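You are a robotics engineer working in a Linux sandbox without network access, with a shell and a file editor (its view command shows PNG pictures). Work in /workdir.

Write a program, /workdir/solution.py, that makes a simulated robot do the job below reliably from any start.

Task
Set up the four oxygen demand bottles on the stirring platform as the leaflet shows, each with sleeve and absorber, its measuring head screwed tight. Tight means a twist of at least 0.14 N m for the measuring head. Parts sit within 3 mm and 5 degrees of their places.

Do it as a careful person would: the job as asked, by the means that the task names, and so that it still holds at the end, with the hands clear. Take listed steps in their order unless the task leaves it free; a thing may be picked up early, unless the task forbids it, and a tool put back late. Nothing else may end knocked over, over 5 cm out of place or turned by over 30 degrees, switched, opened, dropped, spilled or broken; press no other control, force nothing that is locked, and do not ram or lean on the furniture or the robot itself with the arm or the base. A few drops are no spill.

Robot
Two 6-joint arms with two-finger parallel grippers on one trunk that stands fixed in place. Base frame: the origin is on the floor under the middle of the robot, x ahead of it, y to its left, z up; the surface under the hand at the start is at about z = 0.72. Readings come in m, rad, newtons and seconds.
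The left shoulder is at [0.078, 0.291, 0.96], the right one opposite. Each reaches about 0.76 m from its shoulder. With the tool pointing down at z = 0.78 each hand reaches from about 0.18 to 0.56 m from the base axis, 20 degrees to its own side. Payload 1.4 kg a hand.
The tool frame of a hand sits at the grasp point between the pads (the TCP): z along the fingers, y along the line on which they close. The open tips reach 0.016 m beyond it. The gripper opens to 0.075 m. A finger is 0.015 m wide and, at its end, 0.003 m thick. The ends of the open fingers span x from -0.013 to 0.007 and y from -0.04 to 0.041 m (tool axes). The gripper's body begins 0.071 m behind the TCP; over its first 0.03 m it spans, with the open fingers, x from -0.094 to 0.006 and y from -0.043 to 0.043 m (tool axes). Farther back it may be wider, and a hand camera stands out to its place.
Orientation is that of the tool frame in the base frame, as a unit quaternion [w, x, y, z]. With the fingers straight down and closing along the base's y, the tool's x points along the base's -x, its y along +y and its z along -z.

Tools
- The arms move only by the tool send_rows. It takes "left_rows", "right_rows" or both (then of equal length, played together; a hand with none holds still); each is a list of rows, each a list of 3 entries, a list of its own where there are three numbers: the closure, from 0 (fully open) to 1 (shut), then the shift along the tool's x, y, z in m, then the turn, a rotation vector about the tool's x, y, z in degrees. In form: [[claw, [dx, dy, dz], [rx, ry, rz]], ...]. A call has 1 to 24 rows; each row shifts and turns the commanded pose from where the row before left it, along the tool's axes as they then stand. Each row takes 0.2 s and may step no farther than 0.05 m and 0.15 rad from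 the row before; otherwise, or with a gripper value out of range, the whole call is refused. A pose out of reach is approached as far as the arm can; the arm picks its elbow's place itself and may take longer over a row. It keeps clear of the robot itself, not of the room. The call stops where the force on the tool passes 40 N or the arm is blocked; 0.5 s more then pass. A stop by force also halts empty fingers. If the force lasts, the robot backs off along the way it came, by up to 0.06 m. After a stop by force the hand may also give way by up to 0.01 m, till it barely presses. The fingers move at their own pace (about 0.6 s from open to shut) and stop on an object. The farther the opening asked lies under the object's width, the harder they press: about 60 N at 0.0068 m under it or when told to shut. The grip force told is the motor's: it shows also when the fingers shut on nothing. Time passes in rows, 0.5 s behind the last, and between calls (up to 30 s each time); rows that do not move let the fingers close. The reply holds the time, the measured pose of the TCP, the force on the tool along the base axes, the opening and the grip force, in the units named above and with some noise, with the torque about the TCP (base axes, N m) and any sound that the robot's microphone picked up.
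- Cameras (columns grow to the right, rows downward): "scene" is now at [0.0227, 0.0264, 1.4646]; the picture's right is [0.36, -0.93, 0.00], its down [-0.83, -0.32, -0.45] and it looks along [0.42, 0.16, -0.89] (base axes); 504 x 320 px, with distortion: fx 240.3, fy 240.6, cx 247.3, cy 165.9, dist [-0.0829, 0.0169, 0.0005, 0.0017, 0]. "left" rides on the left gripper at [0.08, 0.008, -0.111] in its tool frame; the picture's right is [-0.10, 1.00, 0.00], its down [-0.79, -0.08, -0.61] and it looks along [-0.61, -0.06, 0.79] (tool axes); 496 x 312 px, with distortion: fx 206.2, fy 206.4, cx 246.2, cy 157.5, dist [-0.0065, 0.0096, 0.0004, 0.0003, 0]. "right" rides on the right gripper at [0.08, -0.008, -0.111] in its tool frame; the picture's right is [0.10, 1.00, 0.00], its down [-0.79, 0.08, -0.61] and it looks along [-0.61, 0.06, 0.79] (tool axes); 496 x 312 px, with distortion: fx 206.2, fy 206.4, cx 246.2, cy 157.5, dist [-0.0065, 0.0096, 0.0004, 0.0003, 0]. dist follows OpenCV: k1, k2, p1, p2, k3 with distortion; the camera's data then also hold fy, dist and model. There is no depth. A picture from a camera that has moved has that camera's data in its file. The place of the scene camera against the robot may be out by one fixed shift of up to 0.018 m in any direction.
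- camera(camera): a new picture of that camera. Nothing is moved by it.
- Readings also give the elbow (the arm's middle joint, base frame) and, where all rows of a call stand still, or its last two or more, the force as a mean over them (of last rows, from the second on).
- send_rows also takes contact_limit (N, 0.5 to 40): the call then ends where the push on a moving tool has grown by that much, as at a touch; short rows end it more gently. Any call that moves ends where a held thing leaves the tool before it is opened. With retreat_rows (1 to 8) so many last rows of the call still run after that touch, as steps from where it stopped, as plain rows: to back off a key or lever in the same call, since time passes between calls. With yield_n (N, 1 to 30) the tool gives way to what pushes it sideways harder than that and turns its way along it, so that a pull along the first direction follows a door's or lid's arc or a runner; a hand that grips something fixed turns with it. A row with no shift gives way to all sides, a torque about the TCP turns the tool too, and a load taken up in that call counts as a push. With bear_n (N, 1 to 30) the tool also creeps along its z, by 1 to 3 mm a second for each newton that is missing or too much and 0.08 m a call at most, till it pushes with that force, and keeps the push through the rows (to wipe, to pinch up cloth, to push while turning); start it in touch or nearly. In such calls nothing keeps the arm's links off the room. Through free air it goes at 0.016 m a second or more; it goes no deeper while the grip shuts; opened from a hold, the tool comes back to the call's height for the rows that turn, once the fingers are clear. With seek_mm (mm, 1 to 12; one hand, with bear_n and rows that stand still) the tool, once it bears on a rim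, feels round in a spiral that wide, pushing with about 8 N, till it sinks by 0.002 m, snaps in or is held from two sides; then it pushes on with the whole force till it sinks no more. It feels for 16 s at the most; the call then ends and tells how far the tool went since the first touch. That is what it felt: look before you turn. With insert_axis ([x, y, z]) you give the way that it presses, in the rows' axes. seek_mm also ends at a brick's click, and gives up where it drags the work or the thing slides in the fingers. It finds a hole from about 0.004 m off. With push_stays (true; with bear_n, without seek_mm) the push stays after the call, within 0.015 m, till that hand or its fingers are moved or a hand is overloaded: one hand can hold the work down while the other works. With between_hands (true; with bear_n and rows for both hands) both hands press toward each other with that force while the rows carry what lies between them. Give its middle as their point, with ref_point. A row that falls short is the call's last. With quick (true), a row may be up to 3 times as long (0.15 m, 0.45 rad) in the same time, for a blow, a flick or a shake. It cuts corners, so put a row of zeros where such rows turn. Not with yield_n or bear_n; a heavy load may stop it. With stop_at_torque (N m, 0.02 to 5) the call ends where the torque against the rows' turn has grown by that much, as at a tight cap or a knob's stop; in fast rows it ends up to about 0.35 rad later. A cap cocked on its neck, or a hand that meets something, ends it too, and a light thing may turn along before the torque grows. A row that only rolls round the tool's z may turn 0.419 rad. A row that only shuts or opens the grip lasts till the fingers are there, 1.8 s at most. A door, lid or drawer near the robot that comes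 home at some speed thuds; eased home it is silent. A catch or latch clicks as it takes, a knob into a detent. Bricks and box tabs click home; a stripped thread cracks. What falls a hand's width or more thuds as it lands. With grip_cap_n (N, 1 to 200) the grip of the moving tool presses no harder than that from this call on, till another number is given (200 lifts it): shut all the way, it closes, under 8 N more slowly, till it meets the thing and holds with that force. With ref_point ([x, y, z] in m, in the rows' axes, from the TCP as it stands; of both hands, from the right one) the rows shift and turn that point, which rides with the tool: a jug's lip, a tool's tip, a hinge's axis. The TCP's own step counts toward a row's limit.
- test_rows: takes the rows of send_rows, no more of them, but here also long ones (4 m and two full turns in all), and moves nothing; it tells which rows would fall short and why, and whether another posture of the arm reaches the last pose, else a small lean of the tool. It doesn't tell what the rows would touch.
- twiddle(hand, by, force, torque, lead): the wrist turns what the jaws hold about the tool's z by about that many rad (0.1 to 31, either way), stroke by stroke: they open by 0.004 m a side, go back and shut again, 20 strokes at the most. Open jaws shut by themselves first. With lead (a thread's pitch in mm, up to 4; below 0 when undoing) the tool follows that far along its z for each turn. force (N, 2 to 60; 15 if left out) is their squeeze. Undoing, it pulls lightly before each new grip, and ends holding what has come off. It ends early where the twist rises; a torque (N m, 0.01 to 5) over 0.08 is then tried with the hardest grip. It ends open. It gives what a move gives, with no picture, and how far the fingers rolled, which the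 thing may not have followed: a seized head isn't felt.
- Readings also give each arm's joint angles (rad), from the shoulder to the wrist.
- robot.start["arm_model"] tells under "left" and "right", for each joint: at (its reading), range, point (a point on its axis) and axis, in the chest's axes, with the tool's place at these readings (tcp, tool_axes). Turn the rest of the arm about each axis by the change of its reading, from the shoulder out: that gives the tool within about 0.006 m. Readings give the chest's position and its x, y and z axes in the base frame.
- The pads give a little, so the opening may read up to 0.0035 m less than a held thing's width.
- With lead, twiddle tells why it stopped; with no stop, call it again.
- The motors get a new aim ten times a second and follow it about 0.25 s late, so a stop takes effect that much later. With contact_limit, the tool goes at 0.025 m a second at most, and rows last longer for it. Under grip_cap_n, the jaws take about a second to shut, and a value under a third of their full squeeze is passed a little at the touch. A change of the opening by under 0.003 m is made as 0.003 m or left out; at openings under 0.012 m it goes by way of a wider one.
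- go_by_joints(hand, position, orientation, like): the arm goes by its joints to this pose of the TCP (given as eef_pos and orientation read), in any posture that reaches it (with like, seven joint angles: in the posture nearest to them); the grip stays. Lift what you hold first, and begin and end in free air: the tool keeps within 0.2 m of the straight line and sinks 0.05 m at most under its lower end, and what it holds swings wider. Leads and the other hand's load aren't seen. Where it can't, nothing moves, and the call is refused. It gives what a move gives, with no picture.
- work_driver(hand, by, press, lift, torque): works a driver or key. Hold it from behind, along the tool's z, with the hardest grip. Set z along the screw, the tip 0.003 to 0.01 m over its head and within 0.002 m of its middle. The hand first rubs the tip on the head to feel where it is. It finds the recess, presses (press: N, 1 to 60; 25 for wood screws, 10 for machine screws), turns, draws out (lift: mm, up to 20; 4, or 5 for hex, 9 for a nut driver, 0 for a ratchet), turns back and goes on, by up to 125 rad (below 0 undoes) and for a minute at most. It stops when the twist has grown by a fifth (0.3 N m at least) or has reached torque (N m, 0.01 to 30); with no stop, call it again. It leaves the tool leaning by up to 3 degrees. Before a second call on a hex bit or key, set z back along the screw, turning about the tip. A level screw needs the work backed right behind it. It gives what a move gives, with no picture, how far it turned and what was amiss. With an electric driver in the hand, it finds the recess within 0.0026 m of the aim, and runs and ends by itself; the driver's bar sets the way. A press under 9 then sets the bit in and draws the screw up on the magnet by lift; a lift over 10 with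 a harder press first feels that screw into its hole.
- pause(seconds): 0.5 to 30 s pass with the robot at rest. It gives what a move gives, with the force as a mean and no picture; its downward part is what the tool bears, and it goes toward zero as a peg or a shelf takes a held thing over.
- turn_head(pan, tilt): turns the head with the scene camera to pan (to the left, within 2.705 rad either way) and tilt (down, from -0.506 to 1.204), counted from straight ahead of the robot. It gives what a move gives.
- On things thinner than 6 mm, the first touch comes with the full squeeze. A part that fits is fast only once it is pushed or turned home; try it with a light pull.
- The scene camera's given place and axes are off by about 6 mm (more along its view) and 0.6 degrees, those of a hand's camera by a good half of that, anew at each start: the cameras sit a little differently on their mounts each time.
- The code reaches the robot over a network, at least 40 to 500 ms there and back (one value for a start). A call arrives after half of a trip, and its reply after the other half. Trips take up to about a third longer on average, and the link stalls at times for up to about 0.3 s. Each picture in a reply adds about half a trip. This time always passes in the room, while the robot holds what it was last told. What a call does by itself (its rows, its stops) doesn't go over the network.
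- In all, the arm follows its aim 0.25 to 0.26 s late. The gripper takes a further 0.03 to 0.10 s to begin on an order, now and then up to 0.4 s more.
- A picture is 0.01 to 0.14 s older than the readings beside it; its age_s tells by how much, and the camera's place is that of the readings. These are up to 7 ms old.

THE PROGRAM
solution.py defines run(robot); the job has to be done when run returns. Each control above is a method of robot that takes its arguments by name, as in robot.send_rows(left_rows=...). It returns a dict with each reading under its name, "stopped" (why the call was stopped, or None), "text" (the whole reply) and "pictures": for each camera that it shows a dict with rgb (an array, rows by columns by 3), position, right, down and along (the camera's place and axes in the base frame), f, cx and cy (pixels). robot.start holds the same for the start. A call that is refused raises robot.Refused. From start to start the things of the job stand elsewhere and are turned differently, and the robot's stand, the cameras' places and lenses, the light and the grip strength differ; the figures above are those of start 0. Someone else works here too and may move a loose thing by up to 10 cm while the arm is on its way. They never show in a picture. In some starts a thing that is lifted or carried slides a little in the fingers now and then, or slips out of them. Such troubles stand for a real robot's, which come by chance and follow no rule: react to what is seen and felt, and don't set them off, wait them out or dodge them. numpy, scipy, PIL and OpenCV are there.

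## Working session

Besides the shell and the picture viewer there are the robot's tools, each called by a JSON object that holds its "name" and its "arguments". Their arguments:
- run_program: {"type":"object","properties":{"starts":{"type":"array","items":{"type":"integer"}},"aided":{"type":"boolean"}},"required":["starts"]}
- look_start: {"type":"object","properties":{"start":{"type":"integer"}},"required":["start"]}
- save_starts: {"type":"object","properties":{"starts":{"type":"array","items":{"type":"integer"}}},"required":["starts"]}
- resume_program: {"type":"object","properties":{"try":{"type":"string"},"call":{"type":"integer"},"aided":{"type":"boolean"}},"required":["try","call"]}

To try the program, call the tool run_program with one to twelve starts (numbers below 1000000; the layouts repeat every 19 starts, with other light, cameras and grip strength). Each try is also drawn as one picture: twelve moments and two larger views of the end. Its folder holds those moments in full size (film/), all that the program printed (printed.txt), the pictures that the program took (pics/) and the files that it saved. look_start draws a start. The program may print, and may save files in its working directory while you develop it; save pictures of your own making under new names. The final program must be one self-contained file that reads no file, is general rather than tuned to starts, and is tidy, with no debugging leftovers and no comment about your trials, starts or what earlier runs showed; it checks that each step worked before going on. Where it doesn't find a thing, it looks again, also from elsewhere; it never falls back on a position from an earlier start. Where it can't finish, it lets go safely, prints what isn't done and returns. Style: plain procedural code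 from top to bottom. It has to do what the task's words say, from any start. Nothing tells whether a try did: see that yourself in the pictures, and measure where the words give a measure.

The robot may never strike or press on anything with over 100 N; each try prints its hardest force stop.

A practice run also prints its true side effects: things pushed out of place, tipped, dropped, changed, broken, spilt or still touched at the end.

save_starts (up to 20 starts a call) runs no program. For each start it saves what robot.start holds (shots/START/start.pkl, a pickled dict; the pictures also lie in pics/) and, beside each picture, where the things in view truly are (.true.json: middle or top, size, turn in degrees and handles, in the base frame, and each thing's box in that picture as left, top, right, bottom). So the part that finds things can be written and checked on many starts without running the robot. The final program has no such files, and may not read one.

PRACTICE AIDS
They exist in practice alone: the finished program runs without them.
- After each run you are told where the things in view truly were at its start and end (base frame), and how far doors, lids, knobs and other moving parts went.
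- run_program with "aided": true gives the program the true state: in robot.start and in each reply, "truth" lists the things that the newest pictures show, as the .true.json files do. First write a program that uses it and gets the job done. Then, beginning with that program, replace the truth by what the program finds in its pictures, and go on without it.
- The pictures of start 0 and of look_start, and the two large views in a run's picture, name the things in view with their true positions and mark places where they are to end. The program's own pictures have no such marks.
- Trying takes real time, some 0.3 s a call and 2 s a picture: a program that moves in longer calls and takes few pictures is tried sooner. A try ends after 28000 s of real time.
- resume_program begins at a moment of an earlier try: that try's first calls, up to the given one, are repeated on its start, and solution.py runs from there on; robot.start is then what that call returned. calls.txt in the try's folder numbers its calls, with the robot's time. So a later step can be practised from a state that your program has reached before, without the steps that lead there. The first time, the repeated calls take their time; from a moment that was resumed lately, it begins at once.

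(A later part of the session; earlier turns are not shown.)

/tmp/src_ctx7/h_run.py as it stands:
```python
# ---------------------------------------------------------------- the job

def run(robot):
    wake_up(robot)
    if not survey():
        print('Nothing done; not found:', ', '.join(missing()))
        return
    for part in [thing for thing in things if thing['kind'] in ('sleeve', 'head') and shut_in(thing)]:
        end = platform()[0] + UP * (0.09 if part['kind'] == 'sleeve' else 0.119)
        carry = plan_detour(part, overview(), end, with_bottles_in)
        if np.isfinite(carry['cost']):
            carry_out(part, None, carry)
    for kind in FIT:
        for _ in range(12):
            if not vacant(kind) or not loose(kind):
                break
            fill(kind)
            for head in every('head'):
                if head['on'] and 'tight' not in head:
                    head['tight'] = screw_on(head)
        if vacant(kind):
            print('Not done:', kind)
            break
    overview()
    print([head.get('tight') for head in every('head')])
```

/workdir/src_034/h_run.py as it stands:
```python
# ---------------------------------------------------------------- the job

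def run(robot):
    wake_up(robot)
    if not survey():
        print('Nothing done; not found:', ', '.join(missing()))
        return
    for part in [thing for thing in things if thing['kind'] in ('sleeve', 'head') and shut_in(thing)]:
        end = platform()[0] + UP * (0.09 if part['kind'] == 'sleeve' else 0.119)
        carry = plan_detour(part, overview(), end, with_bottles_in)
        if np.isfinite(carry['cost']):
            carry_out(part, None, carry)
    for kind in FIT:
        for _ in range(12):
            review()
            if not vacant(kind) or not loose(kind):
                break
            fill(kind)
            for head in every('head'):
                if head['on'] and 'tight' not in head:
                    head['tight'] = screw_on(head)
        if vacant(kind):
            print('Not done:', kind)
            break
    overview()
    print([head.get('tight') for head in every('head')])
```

```bash
cd /workdir && cat src/c_vision.py
```

```text
# ---------------------------------------------------------------- pictures

def picture_axes(picture):
    left, _, right = np.linalg.svd(np.array([picture['right'], picture['down'], picture['along']]).T)
    return left @ right


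def camera_frame(view):
    """The true place and axes of the camera at a fresh or kept view, and their slopes."""
    if 'at' in view:
        errors = belief['mean'][view['at']]
        return (view['pose'][0] + errors[:3], rotation(errors[3:]) @ view['pose'][1],
                np.eye(len(belief['mean']))[view['at']])
    point, axes, slopes = hand_frame(view['camera'])
    place, turn = arms[view['camera']]['mount']
    return point + axes @ place, axes @ turn, carried(slopes, axes @ place)


def keep(view):
    """Let the filter go on refining the pose from which a hand's picture was taken."""
    at = new_unknowns(np.zeros(6), np.zeros(6))
    eye, axes, slopes = camera_frame(view)
    restate(at, np.zeros(6), np.zeros(6), slopes)
    view.update(at=at, pose=(eye, axes))
    return view


def project(view, points):
    """Pixels of points that are given in the camera's own axes."""
    depth = np.maximum(points[..., 2], 1e-3)
    x, y = points[..., 0] / depth, points[..., 1] / depth
    k1, k2, p1, p2, k3 = view['dist']
    r2 = np.minimum(x * x + y * y, 3.0)
    gain = 1 + r2 * (k1 + r2 * (k2 + r2 * k3))
    u = view['f'] * (x * gain + 2 * p1 * x * y + p2 * (r2 + 2 * x * x)) + view['cx']
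    v = view['fy'] * (y * gain + p1 * (r2 + 2 * y * y) + 2 * p2 * x * y) + view['cy']
    return np.clip(np.stack([u, v], -1), -3000, 3000)


def pixels(view, points):
    return project(view, (points - view['eye']) @ view['axes'])


def sample(image, uv):
    """The image between its pixels; zero outside it."""
    flat = uv.reshape(-1, 2).astype(np.float32)
    padded = np.pad(flat, ((0, 256 - len(flat) % 256), (0, 0))).reshape(-1, 256, 2)
    values = cv2.remap(image, padded, None, cv2.INTER_LINEAR)
    return values.reshape(padded.size // 2, -1)[:len(flat)].reshape(uv.shape[:-1] + image.shape[2:])


def blank_out(mask, uv):
    cv2.fillConvexPoly(mask, cv2.convexHull(np.round(uv).reshape(-1, 2).astype(np.int32)), 0)


def free_of_fingers(view):
    """A mask of the pixels in which a camera isn't looking at its own hand."""
    mask = np.ones(view['rgb'].shape[:2], np.float32)
    if view['camera'] in SIDE:
        place, axes = arms[view['camera']]['mount']
        pad = np.array([0, arms[view['camera']]['opening'] / 2, 0])
        finger = np.vstack([[[-0.06, 0.025, -0.085], [0.0067, 0.025, -0.075],
                             [0.0067, 0.025, -0.052]], FINGER, [[-0.07, 0, -0.075]]]) + pad
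        rail = np.array([[0.007, 0.058, -0.062], [0.007, -0.058, -0.062], [0, -0.058, -0.13],
                         [0, 0.058, -0.13]])
        for shape in (finger, finger * [1, -1, 1], rail):
            uv = project(view, (shape - place) @ axes)
            cv2.fillPoly(mask, [np.round(uv).astype(np.int32)], 0)
    mask[:3] = mask[-3:] = mask[:, :3] = mask[:, -3:] = 0
    return cv2.erode(mask, np.ones((5, 5)))


def colour_maps(view):
    """For each kind, how much each pixel looks like it, counted from the grey of the bench."""
    logs = np.log(cv2.GaussianBlur(view['rgb'], (0, 0), 0.7) + 4)
    light, red = logs.mean(2), logs[..., 0] - logs[..., 1]
    grey = (view['free'] > 0) & (light >= np.percentile(light[view['free'] > 0], 35))
    red -= np.median(red[grey])
    small = np.uint8(np.clip(light[::4, ::4] * 45, 0, 255))
    around = cv2.resize(cv2.medianBlur(small, 21), light.shape[::-1]) / np.float32(45)
    thin = light - cv2.morphologyEx(light, cv2.MORPH_OPEN, np.ones((15, 15)))
    teal = ramp(red, -0.1, -0.3)
    shade = light - np.median(light[grey])
    return {'ring': (ramp(thin, 0.1, 0.35) - teal + 1) / 2,
            'head': ramp(light - around, 0.03, 0.25) * (1 - teal),
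            'sleeve': ramp(red, 0.4, 0.75), 'bottle': ramp(red, 0.05, 0.22) * ramp(shade, -0.15, -0.5),
            'collar': ramp(shade, -0.45, -0.9) * ramp(np.abs(red), 0.3, 0.15),
            'absorber': ramp(light - around, 0.0, 0.2) * ramp(thin, 0.05, 0.25) * (1 - teal)}


def new_view(camera, picture):
    view = dict(picture, camera=camera, rgb=picture['rgb'].astype(np.float32), fits={})
    if camera == 'scene':
        view.update(at=belief['scene'], pose=(view['position'], picture_axes(view)))
    view['free'] = free_of_fingers(view)
    view['maps'] = colour_maps(view)
    view['eye'], view['axes'], _ = camera_frame(view)
    return view


def find_edges(view, uv, normals, is_stripe, reach):
    """Offset and strength of the colour edge or dark stripe nearest each pixel along its normal."""
    steps = np.arange(-reach - 2, reach + 2.1, 0.5)
    line = uv[:, None] + steps[:, None] * normals[:, None]
    tangents = normals[:, None, ::-1] * [0.8, -0.8]
    colours = sum(sample(view['rgb'], line + k * tangents) for k in (-1, 0, 1)) / 3
    change = colours[:, 3:-1] - colours[:, 1:-3]
    change = np.linalg.norm(change[:, :-2] + 2 * change[:, 1:-1] + change[:, 2:], axis=-1) / 4
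    dip = (np.minimum(colours[:, :-6], colours[:, 6:]) + colours[:, :-6] + colours[:, 6:]) / 3
    change[is_stripe] = np.maximum(dip - colours[:, 3:-3], 0).sum(-1)[is_stripe] * 0.6
    before, peak, after, steps = change[:, :-2], change[:, 1:-1], change[:, 2:], steps[4:-4]
    merit = ((peak >= before) & (peak > after)) * np.sqrt(peak) * np.exp(-(steps / reach) ** 2 / 2)
    best = np.arange(len(uv)), merit.argmax(1)
    bow = np.minimum(before - 2 * peak + after, -1e-6)[best]
    offsets = steps[best[1]] + np.clip(0.25 * (before - after)[best] / bow, -0.5, 0.5)
    return offsets, peak[best] * (merit[best] > 0)


def fit_edges(view, shape, slopes, prior, x, blur=0.5):
    """Refine the numbers x, which move a shape's pixels by their slopes, till these lie on edges."""
    across = np.einsum('ni,nik->nk', shape['normals'], slopes)
    for reach in blur + np.array([2.5, 1.5, 1.0]):
        offsets, strength = find_edges(view, shape['uv'] + slopes @ x, shape['normals'],
                                       shape['stripe'], round(2 * reach) / 2)
        found = offsets + across @ x
        for _ in range(3):
            support = ramp(strength, 2, 12) / (1 + ((found - across @ x) / (0.4 * reach)) ** 2)
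            weights = support / blur ** 2 * min(1, 40 / len(support))
            information, pull = across.T @ (across * weights[:, None]), across.T @ (weights * found)
            x = np.linalg.solve(information + np.linalg.inv(prior), pull)
    return x, information, pull, support.mean()


def locate_mount(hand, views):
    """Find from the outline of the open fingers where the hand's camera truly sits."""
    place, axes = arms[hand]['mount']
    spots = np.r_[np.linspace(0.1, 2.95, 36), 3.5, np.linspace(4.3, 6.6, 24)]
    edge = np.stack([np.interp(spots, range(len(FINGER)), c) for c in FINGER.T], 1)
    edge[:, 1] += arms[hand]['opening'] / 2
    run_on = edge + 1e-4 * unit(np.diff(FINGER, axis=0))[spots.astype(int)]
    edge, run_on = [np.vstack([points, points * [1, -1, 1]]) - place for points in (edge, run_on)]
    normals = unit(project(views[0], run_on @ axes) - project(views[0], edge @ axes))[:, ::-1]
    normals *= np.repeat([[-1, 1], [1, -1]], len(spots), 0)
    shifts = np.array(list(itertools.product(np.arange(-0.012, 0.0121, 0.0015), repeat=3)))
    tried = project(views[0], (edge - shifts[:, None]) @ axes)
    contrast = 0
    for view in views:
        light = cv2.GaussianBlur(np.log(view['rgb'].mean(2) + 20), (0, 0), 1)
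        step = sample(light, tried + 2 * normals) - sample(light, tried - 2 * normals)
        contrast += np.clip(step, -0.5, 0.5).mean(1)
    shift = shifts[contrast.argmax()]
    uv = project(views[0], (edge - shift) @ axes)
    slopes = np.stack([project(views[0], (edge - shift - d) @ axes) - uv
                       for d in 1e-5 * np.eye(3)], -1) / 1e-5
    shape = {'uv': uv, 'normals': normals, 'stripe': np.zeros(len(uv), bool)}
    fits = [fit_edges(view, shape, slopes, 0.002 ** 2 * np.eye(3), np.zeros(3)) for view in views]
    shift = shift + np.linalg.solve(sum(fit[1] for fit in fits), sum(fit[2] for fit in fits))
    arms[hand]['mount'] = place + shift, axes


# ---------------------------------------------------------------- outlines

def behind(profile, points, eye):
    """Which points a round body hides from the eye; all are given in the body's own axes."""
    start, run = profile[:-1], np.diff(profile, axis=0)
    nr, nz = run[:, 1], -run[:, 0]
    plane = nr * start[:, 0] + nz * start[:, 1]
    rays = eye - points
    e, f = plane - nz * points[:, 2:], -nz * rays[:, 2:]
    a = nr ** 2 * (rays[:, :2] ** 2).sum(1, keepdims=True) - f * f
    b = nr ** 2 * (rays[:, :2] * points[:, :2]).sum(1, keepdims=True) - e * f
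    c = nr ** 2 * (points[:, :2] ** 2).sum(1, keepdims=True) - e * e
    root = np.sqrt(np.maximum(b * b - a * c, 0)) * (nr != 0)
    t = (np.stack([root, -root]) - b) / np.where(a == 0, 1e-30, a)
    r = np.hypot(points[:, :1] + t * rays[:, :1], points[:, 1:2] + t * rays[:, 1:2])
    z = points[:, 2:] + t * rays[:, 2:]
    share = ((r - start[:, 0]) * run[:, 0] + (z - start[:, 1]) * run[:, 1]) / (run ** 2).sum(1)
    met = np.abs(nr * r + nz * z - plane) < 1e-5 * np.hypot(nr, nz)
    return (met & (t > 1e-4) & (t < 1) & (share >= 0) & (share <= 1)).any((0, 2))


def contour(kind, eye, spacing):
    """Points, tangents and normals along a round body's flanks (0), rims (1) and stripes (2)."""
    profile = PROFILE[kind]
    run = np.diff(profile, axis=0)
    facing = unit(run[:, ::-1] * [1, -1])
    away, toward = np.hypot(eye[0], eye[1]), np.arctan2(eye[1], eye[0])
    rows = []
    for i, (r, z) in enumerate(profile[:-1]):
        cos = (r - facing[i, 1] * (eye[2] - z) / max(facing[i, 0], 1e-6)) / away
        if facing[i, 0] > 0.05 and abs(cos) < 1:
            count = max(1, round(np.hypot(*run[i]) * away / np.hypot(away, eye[2] - z) / spacing))
            rows += [[*(profile[i] + run[i] * (k + 0.5) / count), sign * np.arccos(cos), *facing[i], 0]
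                     for k in range(count) for sign in (-1, 1)]
        if i and r:
            angles = np.linspace(0, 2 * np.pi, max(12, int(2 * np.pi * r / spacing)), endpoint=False)
            below, above = [(away * np.cos(angles) - r) * n[0] + (eye[2] - z) * n[1] > 0
                            for n in facing[i - 1:i + 1]]
            convex = run[i - 1] @ facing[i] > 0
            shown = (below != above) & convex | below & above & (i in CREASES[kind])
            normal = unit(facing[i - 1] + facing[i])
            rows += [[r, z, angle, *normal, 1] for angle in angles[shown]]
    rows += [[RADIUS[kind], z, angle, 1, 0, 2] for z in STRIPES.get(kind, []) for angle in (-0.6, 0, 0.6)
             if spacing < 0.0033 * away / np.hypot(away, eye[2] - z)]
    r, z, angle, nr, nz, style = np.array(rows).T[..., None]
    out = heading(toward + angle[:, 0])
    points, normals = out * r + UP * z, out * nr + UP * nz
    tangents = np.where(style, np.cross(UP, out), UP * nr - out * nz)
    seen = ~behind(profile, points + 1e-4 * normals, eye)
    return points[seen], tangents[seen], normals[seen], style[seen, 0] == 2


def body_frame(thing):
    """Foot and axes of a thing as it looks; a held sleeve is squeezed flat."""
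    place, axes, _ = thing_frame(thing)
    if thing['hand'] and thing['kind'] == 'sleeve':
        axes = axes * [1, np.clip(arms[thing['hand']]['opening'] / 0.0302, 0.4, 1), 1]
    return place, axes


def hidden_by_robot(view, points):
    """Which points lie behind the robot's chest or behind an arm other than the camera's own."""
    eye = view['eye']
    rays = points - eye
    share = (CHEST[6] - eye[2]) / np.minimum(rays[..., 2], -1e-6)
    level = eye + rays * share[..., None]
    hidden = (share > 0) & (share < 1) & (np.abs(level[..., :2]) < CHEST[3:5]).all(-1)
    for centres, radii in view['balls']:
        along = unit(rays) @ (centres - eye).T
        aside = ((centres - eye) ** 2).sum(1) - along ** 2
        nearer = (along > 0) & (along < np.linalg.norm(rays, axis=-1, keepdims=True) + radii)
        hidden |= (nearer & (aside < (radii + 0.002) ** 2)).any(-1)
    return hidden


def outline(view, thing, spacing=2.5):
    """The part of a thing's outline that should show in the view: points, pixels, their normals."""
    place, axes = body_frame(thing)
    kind, eye = thing['kind'], view['eye']
    middle = (place + axes[:, 2] * HEIGHT[kind] / 2 - eye) @ view['axes']
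    if middle[2] < 0.04 or np.abs(middle[:2]).max() > 1.5 * middle[2]:
        return None
    scale = view['f'] / middle[2]
    *vectors, stripe = contour(kind, np.linalg.solve(axes, eye - place), spacing / scale)
    points, tangents, normals = vectors[0] @ axes.T + place, vectors[1] @ axes.T, vectors[2] @ axes.T
    uv = pixels(view, points)
    across = unit(pixels(view, points + 1e-4 * tangents) - uv)[:, ::-1] * [1, -1]
    across[((pixels(view, points + 1e-4 * normals) - uv) * across).sum(1) < 0] *= -1
    seen = (sample(view['free'], uv) > 0.99) & ~hidden_by_robot(view, points)
    if kind == 'absorber' and not thing['hand'] and upright(axes[:, 2]):
        seen &= points[:, 2] > TABLE + 0.028
    for other, (origin, frame) in view['bodies']:
        aside = np.cross(unit(place - eye), origin - eye)
        if other is not thing and np.linalg.norm(aside) < 0.16:
            local = (np.vstack([points, eye]) - origin) @ np.linalg.inv(frame).T
            seen &= ~behind(PROFILE[other['kind']] * [1.02, 1], local[:-1], local[-1])
    if seen.sum() < 8:
        return None
    return {'kind': kind, 'points': points[seen], 'uv': uv[seen], 'normals': across[seen],
            'stripe': stripe[seen], 'share': seen.mean(), 'scale': scale}


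def align(view):
    """While a camera's pose is still vague, first bring all outlines onto their colours at once."""
    eye, axes, slopes = camera_frame(view)
    spread = slopes @ belief['cov'] @ slopes.T + np.diag([0.002 ** 2] * 3 + [0] * 3)
    if np.trace(spread[3:, 3:]) < 0.02 ** 2:
        return
    shapes = list(filter(None, (outline(view, thing, 6) for thing in things)))
    best = np.zeros((40, 6))
    for blur, scatter, count in ((3, 1.1, 80), (2.5, 0.25, 25), (2, 0.12, 20), (1.5, 0.06, 20)):
        tried = np.repeat(best, count, 0)
        tried += scatter * job['random'].multivariate_normal(np.zeros(6), spread, len(tried))
        turned = Rotation.from_rotvec(tried[:, 3:]).as_matrix() @ axes
        merit = -0.05 * (tried @ np.linalg.inv(spread) * tried).sum(1)
        for shape in shapes:
            colour = cv2.GaussianBlur(view['maps'][shape['kind']], (0, 0), blur)
            uv = project(view, (shape['points'] - eye - tried[:, None, :3]) @ turned)
            step = shape['normals'] * blur * (0.8 if shape['kind'] in ('ring', 'absorber') else 1.5)
            contrast = sample(colour, uv - step) - sample(colour, uv + step)
            merit += (contrast * sample(view['free'], uv + step)).sum(1) / np.sqrt(len(step))
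< truncated lines 282-335 >
...pose, the whole outline may be a little shifted, swollen or skewed.
    blur = 0.3 + shape['scale'] * SOFTNESS[thing['kind']]
    flaws = np.dstack([np.broadcast_to(np.eye(2), (len(uv), 2, 2)),
                       shape['normals'] * ~shape['stripe'][:, None],
                       np.kron((uv - uv.mean(0))[:, None], np.eye(2))])
    flaw_cov = np.diag([0.15 + blur / 3] * 2 + [blur] + [0.004] * 4) ** 2
    start = np.r_[best_start(view, shape, flow, wide), np.zeros(7)]
    x, information, pull, support = fit_edges(view, shape, np.dstack([flow, flaws]),
                                              block_diag(wide, flaw_cov), start, max(blur, 0.5))
    mix = information[:6, 6:] @ np.linalg.inv(information[6:, 6:] + np.linalg.inv(flaw_cov))
    information, pull = information[:6, :6] - mix @ information[6:, :6], pull[:6] - mix @ pull[6:]

    gain = np.linalg.inv(np.eye(6) + information @ spread)
    surprise = pull @ x[:6] - pull @ spread @ gain @ pull
    fit = dict(shape, uv=uv + flow @ x[:6], surprise=surprise)
    fit['score'] = fit_score(view, shape, fit['uv'], support)
    fit['seen'] = fit['score'] > 0.62 and (surprise < 16 or fit['score'] > 0.7 and shape['share'] > 0.5)
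    if fit['seen'] and surprise >= 16:
        unsettle(thing)
        gain = np.linalg.inv(np.eye(6) + information @ wide)
    if fit['seen']:
        link = belief['cov'] @ slopes.T
        belief['mean'] += link @ gain @ pull
        belief['cov'] -= link @ gain @ information @ link.T
        belief['cov'] = (belief['cov'] + belief['cov'].T) / 2
    return fit


def digest(view):
    """Update the filter with all that a fresh view shows: first what stands, then what is held."""
    before = belief['mean'].copy(), belief['cov'].copy()
    view['balls'] = [arm_balls(hand, *hand_frame(hand)[:2], arms[hand]['opening'])
                     for hand in SIDE if hand != view['camera']]
    view['bodies'] = [(thing, body_frame(thing)) for thing in things]
    align(view)
    for thing in sorted(things, key=lambda t: (bool(t['hand']), list(PROFILE).index(t['kind']))):
        view['fits'][id(thing)] = measure(view, thing)
    seen = [fit['seen'] for fit in view['fits'].values() if fit]
    view['trusted'] = sum(seen) >= 0.4 * len(seen)
    if not view['trusted']:
        belief['mean'], belief['cov'] = before
    for thing in things if view['trusted'] else []:
        fit = view['fits'][id(thing)]
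        if fit and fit['seen']:
            thing['missed'] = 0
        elif fit and fit['share'] > 0.6 and len(fit['uv']) > 20:
            thing['missed'] += 1
    view['eye'], view['axes'], _ = camera_frame(view)
    return view


def photograph(camera):
    return new_view(camera, job['robot'].camera(camera=camera)['pictures'][camera])


def look(camera):
    return digest(photograph(camera))


def shows(view, thing):
    fit = view['fits'].get(id(thing))
    return bool(view['trusted'] and fit and fit['seen'])


def shown(marks, cameras):
    """Look with each of the cameras; whether any of these things shows in any picture."""
    views = [look(camera) for camera in cameras]
    return any(shows(view, thing) for view in views for thing in marks)


# ---------------------------------------------------------------- finding things

def stencil(kind, axis):
    """A colour, spots (toward the eye, sideways, along) where a thing has it, and spots beside them."""
    radius, height = RADIUS[kind], HEIGHT[kind]
    circle = heading(np.arange(12) * np.pi / 6)
    if kind == 'ring':
        return kind, circle * 0.033 + UP * height, np.vstack([circle * 0.014, circle[3::6] * 0.044])
    if kind == 'absorber' and upright(axis):
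        return kind, circle[::3] * 0.002 + UP * 0.048, circle[2:11] * [0.018, 0.012, 0] + UP * 0.048
    if kind == 'head' and not upright(axis):
        front = heading(np.arange(-3, 4) * np.pi / 6)
        return 'collar', front * 0.0215 + UP * 0.007, np.vstack([
            front[::6] * 0.031 + UP * 0.007, front[1::2] * radius + UP * 0.036, front[2:5] * 0.005 - UP * 0.018])
    levels = np.linspace(0.55 if kind == 'head' else 0.15, 0.9, 4) * height
    widths = {'bottle': [0.017, 0.017, 0.017, 0.007], 'sleeve': [0.005, 0.005, 0.007, 0.008],
              'head': [0.018] * 4, 'absorber': [0.002] * 4}[kind]
    inside = [[w * (k == 0), k * w, z] for z, w in zip(levels, widths) for k in (-1, 0, 1)]
    outside = [[0, k * (radius + 0.007), z] for z in levels for k in (-1, 1)]
    reach = radius + 0.01 if upright(axis) else 0.0
    outside += [[sign * reach, k * radius / 2, z - sign * (radius + 0.01 - reach)] for k in (-1, 1)
                for sign, z in ((1, 0), (-1, height))]
    return kind, np.array(inside), np.array(outside)


def unexplained(view, known):
    """A mask of the pixels that show neither the robot's own hand nor one of the known things."""
    mask = view['free'].copy()
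    circle = heading(np.arange(12) * np.pi / 6)
    for thing in known:
        (place, axes), profile = body_frame(thing), PROFILE[thing['kind']]
        if (place - view['eye']) @ view['axes'][:, 2] > 0.05:
            rims = circle[:, None] * (profile[:, :1] + 0.002) + UP * profile[:, 1:]
            blank_out(mask, pixels(view, place + rims @ axes.T))
    return mask


def likeness(views, kind, spots, frames):
    """How much the views look as if a thing of this kind rested with each frame over each spot."""
    sums = np.zeros((len(frames), 2, 2, len(spots)))
    for view in views:
        mask = unexplained(view, things)
        usable = ~hidden_by_robot(view, spots + UP * HEIGHT[kind] / 2)
        for frame, totals in zip(frames, sums):
            axis = frame[:, 2]
            feet = resting_feet(kind, spots, axis)[:, None]
            sideways = unit(np.cross(axis, view['eye'] - feet))
            colour, *patterns = stencil(kind, axis)
            for pattern, total in zip(patterns, totals):
                uv = pixels(view, feet + np.cross(sideways, axis) * pattern[:, :1]
                            + sideways * pattern[:, 1:2] + axis * pattern[:, 2:])
                weights = sample(mask, uv) * usable[:, None]
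                total += [(weights * sample(view['maps'][colour], uv)).mean(1), weights.mean(1)]
    inside = sums[:, 0, 0] / (sums[:, 0, 1] + 0.15)
    outside = (sums[:, 1, 0] + 0.1) / (sums[:, 1, 1] + 0.15)
    return inside - outside


def add_thing(kind, place, frame):
    """Enter a new thing; its place is as far out as the scene camera's pose is."""
    at = belief['spare'].pop() if belief['spare'] else new_unknowns(np.zeros(5), np.zeros(5))
    eye, _, slopes = camera_frame(job['overview'])
    ray = place - eye
    things.append({'kind': kind, 'at': at, 'missed': 0})
    rest_at(things[-1], place, frame, [0.005, 0.005, 0.0002, 0.001],
            (np.eye(3) - np.outer(ray, UP) / ray[2]) @ carried(slopes, ray)[:3])
    return things[-1]


def forget(thing):
    """Strike a thing off the map, and whatever sits on it."""
    for other in [other for other in things if other['on'] is thing]:
        forget(other)
    things[:] = [other for other in things if other is not thing]
    belief['spare'].append(thing['at'])


def confirmed(views, thing, fewest):
    """Whether most of the views that have a newly found thing in sight show its outline."""
    scores = []
    for view in views:
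        shape = outline(view, thing)
        if shape and shape['share'] > 0.5:
            shifts = np.broadcast_to(np.eye(2), (len(shape['uv']), 2, 2))
            shift, _, _, support = fit_edges(view, shape, shifts, 2 * np.eye(2), np.zeros(2))
            scores.append(fit_score(view, shape, shape['uv'] + shift, support))
    job.setdefault('scores', []).append((thing['kind'], foot(thing).copy(), scores))
    return len(scores) >= fewest and np.median(scores) > 0.7


def unchanged(spots):
    """Which spots held no part at the start, and are seen from the head to look as they did then."""
    view, points = job['overview'], spots + UP * 0.015
    change = cv2.GaussianBlur(np.log((view['rgb'] + 10) / (job['first picture'] + 10)), (0, 0), 1.2)
    change = np.maximum(np.abs(change).max(2), 1 - unexplained(view, things))
    calm = np.float32(cv2.dilate(change, np.ones((7, 7))) < 0.1)
    return ((sample(calm, pixels(view, points)) > 0.5) & ~hidden_by_robot(view, points)
            & (distance(spots[:, None], job['homes']).min(1) > 0.03))


def likely_spots(views, kind, again):
    """The spots within reach near which some view has the colour of this kind."""
    step = 0.0025 if kind == 'absorber' else 0.005
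    x, y = np.meshgrid(np.arange(0.08, 0.86, step), np.arange(-0.6, 0.85, step))
    spots = np.stack([x.ravel(), y.ravel(), np.full(x.size, LEVEL[kind])], 1)
    spots = spots[np.minimum(*[distance(spots, shoulder(hand)) for hand in SIDE]) < 0.79]
    cues = [(kind, 0.8 * HEIGHT[kind])]
    if again:
        spots = spots[~unchanged(spots) & (box_gap(spots[:, None], 0.0, BODY) > 0)]
        cues.append(('collar' if kind == 'head' else kind, RADIUS[kind]))
    hint = sum(sample(cv2.dilate(view['maps'][colour] * view['free'], np.ones((21, 21))),
                      pixels(view, spots + UP * height)) for view in views for colour, height in cues)
    return spots[hint > 0.6]


def best_pose(views, kind, spots, frames, merits):
    """The foot and the frame with which a thing's outline lies best on the edges in the views."""
    options = []
    for frame, merit in zip(frames, merits):
        if merit.max() > 0.7 * merits.max() or upright(frame[:, 2]):
            feet = resting_feet(kind, spots, frame[:, 2])
            thing = add_thing(kind, feet[merit.argmax()], frame)
            shapes = [(view, outline(view, thing)) for view in views]
            borders = [border_merit(view, shape, pixels(view, shape['points'] + feet[:, None] - foot(thing)))
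                       for view, shape in shapes if shape]
            merit = merit + 2 * sum(borders) / max(len(borders), 1)
            options.append((merit.max(), feet[merit.argmax()], frame))
            forget(thing)
    return max(options, key=lambda option: option[0])[1:]


def detect(views, kind, least, again=False, fewest=1):
    """Add the best candidates for the missing things of a kind; those sought again may have fallen."""
    for view in views:
        view['eye'], view['axes'], _ = camera_frame(view)
    frames = [np.eye(3)] + (fallen_frames(kind, 5) if again else [])
    spots, merits = likely_spots(views, kind, again), None
    for _ in range(20):
        if merits is None:
            boxes = obstacles((), False)[len(job['leaflet']):]
            spots = spots[(box_gap(spots[:, None], 0.8 * RADIUS[kind], boxes) > 0)
                          & (box_gap(spots[:, None], 0.0, job['leaflet']) > -0.005)]
            if len(every(kind)) == 4 or not len(spots):
                return
            merits = likeness(views, kind, spots, frames)
            spots, merits = spots[merits.max(0) > least / 2], merits[:, merits.max(0) > least / 2]
            if kind == 'absorber':
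                rivals = np.vstack([spots] + [foot(thing) for thing in loose(kind)])
                in_row = np.abs(distance(spots[:, None], rivals) - 0.042) < 0.003
                merits[0] += (in_row * np.r_[merits[0], [0.8] * len(loose(kind))]).max(1, initial=0) / 2
                merits[0] /= 1.5
        if merits.max(initial=0) < least:
            return
        doubt = sum(0.1 * (distance(spots, place) < 0.02) for place, *_ in job['failed'][kind])
        apart = distance(spots, spots[np.argmax(merits.max(0) - doubt)])
        near = apart < 2.2 * RADIUS[kind]
        thing = add_thing(kind, *best_pose(views, kind, spots[near], frames, merits[:, near]))
        if confirmed(views, thing, fewest):
            merits = None
        else:
            merits[:, near & (np.minimum(apart, distance(spots, middle_of(thing))) < 0.03)] = 0
            forget(thing)


def platform():
    """The middle of the row of rings and its heading, which points to the robot's left."""
    places = np.array([foot(ring) for ring in every('ring')])
    along = np.linalg.svd(places - places.mean(0))[2][0]
    return places.mean(0), np.arctan2(along[1], along[0]) % np.pi


def find_leaflet(view):
    """The leaflet that leans back behind the platform, as boxes that the hands must keep out of."""
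    middle, angle = platform()
    grid = np.meshgrid(np.arange(0.06, 0.45, 0.008), np.arange(-0.3, 0.3, 0.01), np.arange(-0.4, 0.41, 0.04))
    back, side, turn = [values.ravel() for values in grid]
    places = (middle * [1, 1, 0] + UP * TABLE + np.outer(back, heading(angle - np.pi / 2))
              + np.outer(side, heading(angle)))
    along, away = heading(angle + turn), heading(angle + turn - np.pi / 2)

    def on_sheet(image, spots):
        return sample(image, pixels(view, places[:, None] + along[:, None] * spots[:, :1]
                                    + (UP + 0.58 * away[:, None]) * spots[:, 1:]))

    rim = np.array([(s, z) for s in np.linspace(-1, 1, 7) for z in np.linspace(-1, 1, 7)
                    if (abs(s) == 1) != (abs(z) == 1)])
    outward, rim = np.trunc(rim), rim * [0.21, 0.1325] + [0, 0.1325]
    paper = cv2.morphologyEx(view['rgb'], cv2.MORPH_CLOSE, np.ones((5, 5)))
    edge = np.linalg.norm(on_sheet(paper, rim - 0.007 * outward) - on_sheet(paper, rim + 0.007 * outward), axis=-1)
    ink = cv2.GaussianBlur(ramp((paper - view['rgb']).mean(2), 10, 40), (0, 0), 3)
    inked = np.minimum(on_sheet(ink, rim - 0.04 * outward), 0.15) / 0.15
    merit = (edge / (edge + 20) + 0.5 * inked).mean(1)
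    best = merit.argmax()
    if merit[best] < 0.85:
        return []
    return [[*(places[best] + away[best] * (0.1 + 0.58 * rise / 2))[:2], angle + turn[best], 0.18,
             0.07 - 0.58 * rise / 2, 0.03, TABLE + rise + 0.07] for rise in (0.0, 0.07, 0.14, 0.21)]


def posts(kind, place, axis=UP):
    """The boxes that a part takes up."""
    radius, half = RADIUS[kind], HEIGHT[kind] / 2
    if not upright(axis):
        x, y, z = place + axis * half
        return [[x, y, np.arctan2(axis[1], axis[0]), (half - radius / 2) * np.hypot(*axis[:2]), 0, radius,
                 z + max(radius, -axis[2] * half)]]
    steps = [(0.028, 0.09), (0.022, 0.1), (0.016, 0.125)] if kind == 'bottle' else [(radius, 2 * half)]
    return [[place[0], place[1], 0, 0, 0, radius, place[2] + top] for radius, top in steps]


def obstacles(clear_at=(), with_robot=True):
    """Boxes for the leaflet, the platform, the robot's body and what stands, but for some places."""
    boxes = job['leaflet'] + (BODY if with_robot else [])
    if len(every('ring')) == 4:
        middle, angle = platform()
        boxes = boxes + [[middle[0], middle[1], angle, 0.185, 0.055, 0.0, LEVEL['ring']]]
    for thing in things:
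        if not thing['hand'] and all(distance(foot(thing), place) > 0.02 for place in clear_at):
            boxes = boxes + posts(thing['kind'], foot(thing), thing['frame'][:, 2])
    return boxes
```

```bash
cd /workdir && cat src/f_survey.py src/h_run.py; sed -n 120,170p runs/037_start2021/dev.txt | cut -c1-200
```

```text
# ---------------------------------------------------------------- looking around

# Reach, swing, height, turn and tilt, as for the left hand.
SEARCH_POSES = [
    ('left', [(0.26, 0.6, 1.02, 0, 0.25), (0.26, -0.3, 1.0, 0, 0.25), (0.4, -0.7, 0.97, 0.7, 0.3),
              (0.36, 0.1, 0.97, -0.6, 0.6)]),
    ('right', [(0.26, 0, 1.02, 0, 0.25), (0.3, -0.7, 1.0, 0, 0.25), (0.42, -0.9, 0.97, 0.7, 0.3),
               (0.36, -0.2, 0.97, -0.6, 0.6)]),
    ('left', [(0.22, 1.1, 0.98, 0, 0.0), (0.34, 0.6, 0.98, 0.3, 0.2), (0.22, 0.2, 0.98, 0, 0.0),
              (0.22, -0.5, 0.98, -0.5, 0.0)]),
    ('right', [(0.22, 0.3, 0.98, 0, 0.0), (0.34, -0.3, 0.98, 0.5, 0.2), (0.24, -0.7, 0.98, -0.3, 0.0)])]


def wake_up(robot):
    """Clear the scene camera's view and find where the hands' cameras sit."""
    job.clear()
    job.update(robot=robot, random=np.random.default_rng(0), leaflet=[], failed={kind: [] for kind in PROFILE})
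    things.clear()
    begin_belief()
    take_readings(robot.start)
    first = {}
    for hand, arm in arms.items():
        picture = robot.start['pictures'][hand]
        point, axes, _ = forward(hand, arm['q'])
        arm['mount'] = (picture['position'] - point) @ axes, axes.T @ picture_axes(picture)
        first[hand] = new_view(hand, picture)
    for hand, arm in arms.items():
        point, axes = from_polar(hand, [0.24, 1.4 * SIDE[hand], 1.03, 0, 0.15])
        orientation = np.roll(Rotation.from_matrix(axes).as_quat(), 1)
        take_readings(robot.go_by_joints(hand=hand, position=point.tolist(),
                                         orientation=orientation.tolist()))
        arm.update(aim=inverse(hand, point, axes), parked=True)
        locate_mount(hand, [first[hand], photograph(hand)])
    take_readings(robot.turn_head(pan=0.2, tilt=1.03))


def sweep_bench(hand, poses):
    """Take pictures with a hand's camera from these polar poses, given as for the left hand."""
    park(OTHER[hand])
    views = []
    for pose in poses:
        travel(hand, *from_polar(hand, np.multiply(pose, [1, SIDE[hand], 1, SIDE[hand], 1])))
        views.append(keep(look(hand)))
    park(hand)
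    return [view for view in views if view['trusted']]


def missing():
    return [kind for kind in PROFILE if len(every(kind)) < 4]


def overview():
    """A scene picture with both hands out of it."""
    for hand in SIDE:
        park(hand)
    job['overview'] = look('scene')
    return job['overview']


def close_up(hand, spot, steep=False):
    """A list of the picture, if any, that a hand can take of a spot from near by."""
    park(OTHER[hand])
    pose = steep and viewpoint(hand, spot, steepness=0.7) or viewpoint(hand, spot)
    return [look(hand)] if pose and travel(hand, *pose) else []


def doubtful():
    """What has been missed in several pictures; once mapped, the rings are taken to stay."""
    return [thing for thing in things if thing['missed'] >= 3 and not thing['on']
            and (thing['kind'] != 'ring' or 'homes' not in job)]


def find_again(views, kind):
    """Seek the lost parts of a kind, and settle how they lie from close-ups."""
    known = len(things)
    detect(views, kind, 0.25, again=True)
    spots = [middle_of(thing) for thing in things[known:]]
    for thing in things[known:]:
        forget(thing)
    for hand, spot in itertools.product(SIDE, spots):
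        views += [keep(view) for view in close_up(hand, spot, True) if view['trusted']]
    if spots:
        detect(views, kind, 0.25, again=True, fewest=2)


def search(views):
    """Find what is missing from the map, from more and more sides; False if something stays so."""
    for count, (hand, poses) in enumerate(SEARCH_POSES):
        views += sweep_bench(hand, poses)
        if not count:
            continue
        for thing in doubtful():
            forget(thing)
        for kind in missing():
            if 'homes' in job:
                find_again(views, kind)
            else:
                detect(views, kind, 0.25)
        if not missing():
            return True
    return False


def survey():
    """Map the bench: first from the head, then with each hand, which also gauges the arms."""
    view = overview()
    detect([view], 'ring', 0.3)
    if len(every('ring')) == 4:
        job['leaflet'] = find_leaflet(view)
    for kind in ('head', 'sleeve', 'bottle'):
        detect([view], kind, 0.35)
    found = search([digest(view)])
    if found:
        job['leaflet'] = job['leaflet'] or find_leaflet(view)
        job['first picture'] = view['rgb']
        job['homes'] = np.array([foot(thing) for thing in things])
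    return found


# ---------------------------------------------------------------- the job

def clear_the_way():
    """Move aside the parts that the bottles would shut in."""
    for part in [part for part in every('sleeve') + every('head') if shut_in(part)]:
        end = platform()[0] + UP * FIT[part['kind']]['rest']
        carry = plan_detour(part, overview(), end, with_bottles_in)
        if np.isfinite(carry['cost']):
            carry_out(part, None, carry)


def follow_leaflet():
    """Do the leaflet's steps in their order, and stop at one that can't be finished."""
    for kind in FIT:
        for _ in range(16):
            review()
            if not vacant(kind) or not loose(kind):
                break
            fill(kind)
            for head in every('head'):
                if head['on'] and 'tight' not in head:
                    head['tight'] = screw_on(head)
        if vacant(kind):
            return


def shortfalls():
    """What isn't done, by what was felt at each step and by a last look at the platform."""
    view = overview()
    notes = [f'{4 - len(every(kind))} of the {kind}s not found' for kind in missing()]
    for kind in FIT:
        count = sum(not thing['on'] for thing in every(kind)) + 4 - len(every(kind))
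        notes += [f'{count} of the {kind}s not in place'] * (count > 0)
    for head in [head for head in every('head') if head['on']]:
        if not head.get('tight'):
            notes.append(f'the head at {foot(head)[:2].round(2)} is not known to be tight')
        if not shows(view, head) and not inspect(head):
            notes.append(f'the head at {foot(head)[:2].round(2)} is no longer seen on its bottle')
    return notes


def run(robot):
    wake_up(robot)
    if survey():
        clear_the_way()
        follow_leaflet()
    notes = shortfalls()
    for hand in SIDE:
        park(hand)
    print('Not done: ' + '; '.join(notes) if notes else 'Done: four bottles set up, with their heads tight.')
#265 look scene ok r0 r1 r2 r3 h4 h5 h6 h7 s8 s9 s10 s11 b12 b13 b14 b15 a16 a17 a18 a19
#265 TOPPLED False head 180 0 inf
#266 look scene ok r0 r1 r2 r3 h4 h7 s8 s10 s11 b12 b13 b15 a17 a18 a19
#268 look left ok r0 r1 r2 s10 s11 b12 b13 b15
#270 look left ok r0 r1 r2 r3 h4 h7 s8 s10 s11 b12 b15 a17 a18 a19
#272 look left ok r0 r1 r2 r3 h7 s8 s10 b15
#274 look left ok r0 r1 r2 r3 h7 s8 s10 b15
#277 look right ok R0 r1 r3 h4 h7 s8 s10! b15
#279 look right ok r1 r3 h7 s8 s10 s11 b13 a17 a18 a19
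#281 look right ok r0 r1 R2 r3 h7 s8 s11 b12 b13 b15
#283 look right ok r0 r1 r2 r3 h7 s8 s10 s11 b12 b13 b15 a17 a18 a19
#284 new h20 [0.5124 0.4669 0.7459] [-0.09 -1.   -0.  ] [0.86 0.95 0.95 0.77 0.55 0.87]
#286 look left ok r0 r2 s10 b12 b13 b15
#290 look right ok r0 r2 s10 s11 b12 b13 b15
#290 new h21 [0.51   0.467  0.7459] [-0. -1. -0.] [0.85 0.8  0.79 0.55 0.81 0.65 0.52]
#290 new s22 [ 0.3374 -0.143   0.7293] [ 0.98 -0.09  0.17] [1.02 0.98 0.95 1.01 0.86 0.86]
#295 look left ok r3 h4 h7 s8
#300 look right ok r0 r1 r2 r3 h7 s8 s11 b12 b13 a17 a18 a19 h21
#300 new s23 [ 0.3424 -0.143   0.7293] [ 0.98 -0.09  0.17] [1.02 0.99 1.01 1.   0.92 0.89 0.82 1.01 0.9 ]
#300 new a24 [ 0.3723 -0.2148  0.7259] [ 0.71 -0.71 -0.  ] [0.84 0.82 0.95 0.81 0.66 0.98 0.69]
#305 look left ok h4 h7 s8 s23
#309 look right ok r0 r1 r2 r3 h4 h7 s8 s10 b15 s23
#309 new a25 [ 0.3723 -0.2148  0.7259] [ 0.71 -0.71 -0.  ] [0.84 0.83 0.95 0.81 0.67 0.98 0.7  0.89 0.64]
#312 look left ok r2 s11 b12 b15 h21
#314 look left ok r2 s11 b12 b13 b15 h21
#316 look left ok r0 r1 r2 r3 h7 s11 b13 b15 a17 a18 a19 h21
#318 look left ok r0 r1 r2 r3 h7 s8 s10 a17 a18 a19 s23 a25
#320 new b26 [0.2238 0.5291 0.7468] [ 0.5  -0.87 -0.  ] [0.96 0.89 0.59 0.54 0.46 1.   0.93]
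#322 look left ok r2 s11 b12 b13 H21!
#326 look right ok r2 s11 b12 b13 b15 h21
#326 new b27 [0.2238 0.5291 0.7468] [ 0.5  -0.87 -0.  ] [0.96 0.89 0.59 0.54 0.46 1.   0.93 0.83 0.56]
#329 look right ok r3 h4 h7 s8 s23 a25
#331 look right ok r0 r1! r3! h7! s8! S10! s23! a25!
#333 look right ok r0 r1 h4! h7 s8 s23 a25
#335 new h28 [0.4254 0.5808 0.7459] [-0.94  0.34 -0.  ] [0.85 1.   0.47 0.73 0.62 0.65 0.74 0.82 0.93 0.87 0.93 0.73]
#337 look left ok b12 b13 b15 h21
#341 look right ok r2 s11 b12 b13 b15 H21 b27
#341 new h29 [0.4204 0.5758 0.7459] [-0.94  0.34 -0.  ] [0.84 1.02 0.46 0.71 0.59 0.6  0.78 0.84 0.95 0.85 0.96 0.74 0.99 0.74]
```

```bash
cd /workdir && sed -n 278,338p src/c_vision.py; cat src/d_motion.py
```

```text
            uv = project(view, (shape['points'] - eye - tried[:, None, :3]) @ turned)
            step = shape['normals'] * blur * (0.8 if shape['kind'] in ('ring', 'absorber') else 1.5)
            contrast = sample(colour, uv - step) - sample(colour, uv + step)
            merit += (contrast * sample(view['free'], uv + step)).sum(1) / np.sqrt(len(step))
        best = tried[np.argsort(-merit)[:40]]
    belief['mean'] += belief['cov'] @ slopes.T @ np.linalg.solve(spread, best[0])


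def colour_contrast(view, shape, uv):
    """How much more the inside of an outline at these pixels has its kind's colour than the outside."""
    step = shape['normals'] * max(1.3, 8 * SOFTNESS[shape['kind']] * shape['scale'])
    colour = view['maps'][shape['kind']]
    return (sample(colour, uv - step) - sample(colour, uv + step)).mean(-1)


def border_merit(view, shape, uv):
    """How well an outline, put at each of several sets of pixels, lies on edges and on its colour."""
    inner, middle, outer = [sample(view['rgb'], uv + k * shape['normals']) for k in (-1.3, 0, 1.3)]
    dip = np.maximum(np.minimum(inner, outer) - middle, 0).sum(-1) * 2
    edge = np.where(shape['stripe'], dip, np.linalg.norm(inner - outer, axis=-1))
    merit = (edge / (edge + 30) * sample(view['free'], uv + 1.3 * shape['normals'])).mean(-1)
    white = shape['kind'] in ('head', 'absorber')
    return merit + 0.6 * ramp(shape['scale'] * white, 800, 500) * colour_contrast(view, shape, uv)


def best_start(view, shape, flow, spread):
    """The change of pose, within the spread, at which an outline fits best."""
    root = np.linalg.cholesky(spread)
    _, sizes, modes = np.linalg.svd((flow @ root).reshape(-1, 6) / np.sqrt(len(flow)), False)
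    counts = np.minimum(3 * sizes[:3] + [1, 1, 0], [22, 22, 6]).astype(int)
    tried = np.array(list(itertools.product(*[range(-n, n + 1) for n in counts]))) / sizes[:3]
    tried = tried[(tried ** 2).sum(1) < 16]
    starts, some = tried @ modes[:3] @ root.T, slice(None, None, len(flow) // 70 + 1)
    merit = border_merit(view, dict(shape, normals=shape['normals'][some], stripe=shape['stripe'][some]),
                         shape['uv'][some] + np.einsum('nik,sk->sni', flow[some], starts))
    return starts[np.argmax(merit - 0.012 * (tried ** 2).sum(1))]


def fit_score(view, shape, uv, support):
    return support + np.clip(colour_contrast(view, shape, uv), 0, 0.2)


def measure(view, thing):
    """Fit a thing's outline in the view and update the filter; return how well the outline fits."""
    view['eye'], view['axes'], camera_slopes = camera_frame(view)
    shape = outline(view, thing)
    if not shape:
        return None
    points, uv = shape['points'], shape['uv']
    place, _, slopes = thing_frame(thing)
    slopes = slopes - carried(camera_slopes, place - view['eye'])
    spread = slopes @ belief['cov'] @ slopes.T
    wide = spread + slopes[:, thing['at']] @ looseness(thing) @ slopes[:, thing['at']].T + 1e-10 * np.eye(6)
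    moves = [np.broadcast_to(axis, points.shape) for axis in np.eye(3)]
    moves += [np.cross(axis, points - place) for axis in np.eye(3)]
    flow = np.stack([pixels(view, points + 1e-5 * move) - uv for move in moves], -1) / 1e-5

    # Besides the pose, the whole outline may be a little shifted, swollen or skewed.
    blur = 0.3 + shape['scale'] * SOFTNESS[thing['kind']]
    flaws = np.dstack([np.broadcast_to(np.eye(2), (len(uv), 2, 2)),
                       shape['normals'] * ~shape['stripe'][:, None],
# ---------------------------------------------------------------- moving

def play(hand, aims, **options):
    """Send the hand through these aims for its joints; False if it didn't get through."""
    arm = arms[hand]
    path, rows = [arm['aim']], []
    for aim in np.clip(aims, LOWEST - 0.05, HIGHEST + 0.05):
        move = forward(hand, aim)[2] @ (aim - path[-1])
        count = max(np.linalg.norm(move[:3]) / 0.04, np.linalg.norm(move[3:]) / 0.13,
                    np.abs(aim - path[-1]).max() / 0.12)
        path += list(np.linspace(path[-1], aim, int(count) + 2)[1:])
    poses = [forward(hand, aim)[:2] for aim in path]
    for (start, axes), (end, end_axes) in zip(poses, poses[1:]):
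        turn = Rotation.from_matrix(axes.T @ end_axes).as_rotvec(degrees=True)
        rows.append([float(arm['claw']), ((end - start) @ axes).tolist(), turn.tolist()])
    for first in range(0, len(rows), 24):
        reply = job['robot'].send_rows(**{hand + '_rows': rows[first:first + 24]}, **options)
        take_readings(reply)
        arm.update(aim=path[:first + 25][-1], parked=False)
        if reply['stopped']:
            arm['aim'] = arm['q'].copy()
            take_readings(job['robot'].pause(seconds=1.0))
            return False
    return True


def spare_lead(hand):
    """By how much the aim leads the joints, beyond what the sag takes."""
    arm = arms[hand]
    return arm['aim'] - arm['q'] - sag(hand, arm['q'], arm['borne'])


def follow(hand, goals, press=0.0):
    """Lead the joints through these angles: each aim runs ahead by the friction and by the sag."""
    arm = arms[hand]
    last, aims = arm['q'], []
    lead = np.clip(spare_lead(hand) - arm['bias'], -FRICTION, FRICTION)
    weights = np.linspace(arm['borne'], arm['load'] - press, min(len(goals), 3) + 1)
    for i, goal in enumerate(goals):
        lead = np.clip(lead + (goal - last) * FRICTION / 0.002, -FRICTION, FRICTION)
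        aims.append(goal + lead + arm['bias'] + sag(hand, goal, weights[:i + 2][-1]))
        last = goal
    arm['borne'] = weights[-1]
    return play(hand, aims)


def line(hand, point, axes, step=0.012, press=0.0):
    start, start_axes, _ = hand_frame(hand)
    turn = Rotation.from_matrix(start_axes.T @ axes).as_rotvec()
    count = max(np.linalg.norm(point - start) / step, np.linalg.norm(turn) / 0.08)
    shares = np.linspace(0, 1, int(count) + 3)[1:, None]
    turned = start_axes @ Rotation.from_rotvec(shares * turn).as_matrix()
    return follow(hand, joints_for(hand, start + shares * (point - start), turned), press)


def lift(hand, rise, step=0.012, press=0.0):
    point, axes, _ = hand_frame(hand)
    return line(hand, point + UP * rise, axes, step, press)


def work_down(hand, drop):
    """Sink the aim as a whole while it circles, which frees the joints and what sits on a rim."""
    point, axes, _ = hand_frame(hand)
    shares = np.r_[np.linspace(0.1, 1, 10), 1]
    circle = heading(12 * shares) * 0.003 * np.sin(np.pi * shares)[:, None]
    steps = joints_for(hand, point - np.outer(drop * shares, UP), axes) - joints_for(hand, point, axes)
    steps[:, 3:5] += circle[:, :2] / 0.2
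    return play(hand, arms[hand]['aim'] + steps)


def settle(hand, point, axes, lever=(0, 0, 0), aside=0.0007, above=0.002):
    """Trim the hand, by the wrist where that will do, till the lever's end is where it belongs."""
    arm = arms[hand]
    for _ in range(10):
        now, now_axes, _ = hand_frame(hand)
        error = point + axes @ lever - now - now_axes @ lever
        if np.hypot(*error[:2]) < aside and abs(error[2]) < above or np.abs(error).max() > 0.025:
            break
        whole = joints_for(hand, point, axes) - arm['q']
        slopes = carried(forward(hand, arm['q'])[2], now_axes @ lever)
        step = np.r_[0, 0, 0, np.linalg.solve(slopes[:2, 3:5], error[:2]), 0]
        if abs(error[2] - slopes[2] @ step) > above or np.abs(step - whole)[3:].max() > 0.02:
            step = whole * (np.abs(whole) > [0.002, 0.002, 0.002, 0, 0, 0])
        lead = np.clip(spare_lead(hand) - arm['bias'], -FRICTION, FRICTION)
        change = 0.8 * (step + FRICTION * np.sign(step) - lead) * (np.abs(step) > 0.0012)
        change = np.clip(change + spare_lead(hand), -FRICTION - 0.03, FRICTION + 0.03) - spare_lead(hand)
        if np.abs(change).max() < 1e-4:
            break
        play(hand, [arm['aim'] + change / 2, arm['aim'] + change])
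    lead = spare_lead(hand)
    arm['bias'] = np.clip(lead - np.clip(lead, -FRICTION, FRICTION), -0.02, 0.02)
    return np.linalg.norm(error) < 0.004 + above


def set_claw(hand, closure, **options):
    arms[hand]['claw'] = closure
    play(hand, [arms[hand]['aim']], **options)


def gap_of(closure):
    return FULL_OPENING * (1 - closure)


def cargo_balls(hand):
    """Balls that cover what the hand holds, in the tool frame."""
    thing = held(hand)
    if not thing:
        return np.zeros((0, 3)), np.zeros(0)
    (point, axes, _), (place, frame, _) = hand_frame(hand), thing_frame(thing)
    radius, height = RADIUS[thing['kind']], HEIGHT[thing['kind']]
    centres = place + np.outer(np.linspace(0.5 * radius, height - 0.5 * radius, 5), frame[:, 2])
    return (centres - point) @ axes, np.full(5, 1.12 * radius)


def swept_balls(hand, points, axes):
    centres, radii = arm_balls(hand, points, axes, arms[hand]['opening'])
    cargo, sizes = cargo_balls(hand)
    cargo = points[..., None, :] + cargo @ np.swapaxes(axes, -1, -2)
    return np.concatenate([centres, cargo], -2), np.r_[radii, sizes]


def balls_now(hand):
    return swept_balls(hand, *hand_frame(hand)[:2])


def to_polar(hand, point, axes):
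    """Reach, swing and height about the shoulder, the tool's turn from the swing, and its tilt."""
    azimuth, tilt = azimuth_and_tilt(axes)
    swing = bearing(shoulder(hand), point)
    return np.array([distance(shoulder(hand), point), swing, point[2],
                     (azimuth - swing + np.pi) % (2 * np.pi) - np.pi, tilt])


def from_polar(hand, polar):
    reach, swing, height, turn, tilt = np.moveaxis(np.asarray(polar, float), -1, 0)
    points = shoulder(hand) * [1, 1, 0] + heading(swing) * reach[..., None] + UP * height[..., None]
    return points, tool(swing + turn, tilt)


def route(hand, corners):
    """Joint angles along these polar corners, and by how much they miss the clearance wanted."""
    path = [corners[0]]
    for corner in corners[1:]:
        count = np.abs((corner - path[-1]) / [0.03, 0.075, 0.025, 0.1, 0.07]).max()
        path += list(np.linspace(path[-1], corner, int(np.ceil(count)) + 1)[1:])
    joints = np.clip(joints_for(hand, *from_polar(hand, path + path[-1:])), LOWEST, HIGHEST)
    poses = [true_pose(hand, q)[:2] for q in joints]
    centres, radii = swept_balls(hand, *[np.array(part) for part in zip(*poses)])
    clutter = TABLE + (0.115 if len(loose('bottle')) else 0.05)
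    gaps = np.stack([box_gap(centres, radii, obstacles()),
                     ball_gap(centres, radii, *balls_now(OTHER[hand])) - 0.015,
                     (centres[..., 2] - radii).min(-1) - clutter], 1)
    wanted = 0.025
    for end in (0, -1):
        away = distance(centres[:, 0], centres[end, 0])[:, None]
        wanted = np.minimum(wanted, gaps[end] - 0.002 + np.maximum(away - 0.01, 0) * [0.3, 0.3, 1.5])
    return joints[1:], np.maximum(wanted - gaps, 0).max(0) @ [1, 1, 0.2]


def travel(hand, point, axes):
    """Rise, cross over and come down to a pose, along the lowest way that is clear."""
    start, end = to_polar(hand, *hand_frame(hand)[:2]), to_polar(hand, point, axes)
    lowest, best = min(start[2], end[2]), (None, np.inf)
    for extra, inner in itertools.product(np.arange(0, 1.12 - lowest, 0.025), (1.0, 0.3)):
        up, down = start.copy(), end.copy()
        up[2], down[2] = max(start[2], lowest + extra), max(end[2], lowest + extra)
        drawn_in = [np.r_[min(inner, up[0], down[0]), corner[1], max(up[2], down[2]), corner[3:]]
                    for corner in (up, down) if inner < 1]
        joints, lack = route(hand, [start, up, *drawn_in, down, end])
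        if lack < best[1] - 0.001:
            best = joints, lack
        if best[1] <= 0.001:
            break
    arms[hand]['bias'] = arms[hand]['bias'] * 0.5
    return follow(hand, best[0]) and np.linalg.norm(hand_frame(hand)[0] - point) < 0.03


def park(hand):
    """Bring a hand beside the robot, out of the other hand's way and out of the scene picture."""
    if not arms[hand]['parked']:
        travel(hand, *from_polar(hand, [0.24, 1.4 * SIDE[hand], 1.03, 0, 0.15]))
        arms[hand]['parked'] = True
```

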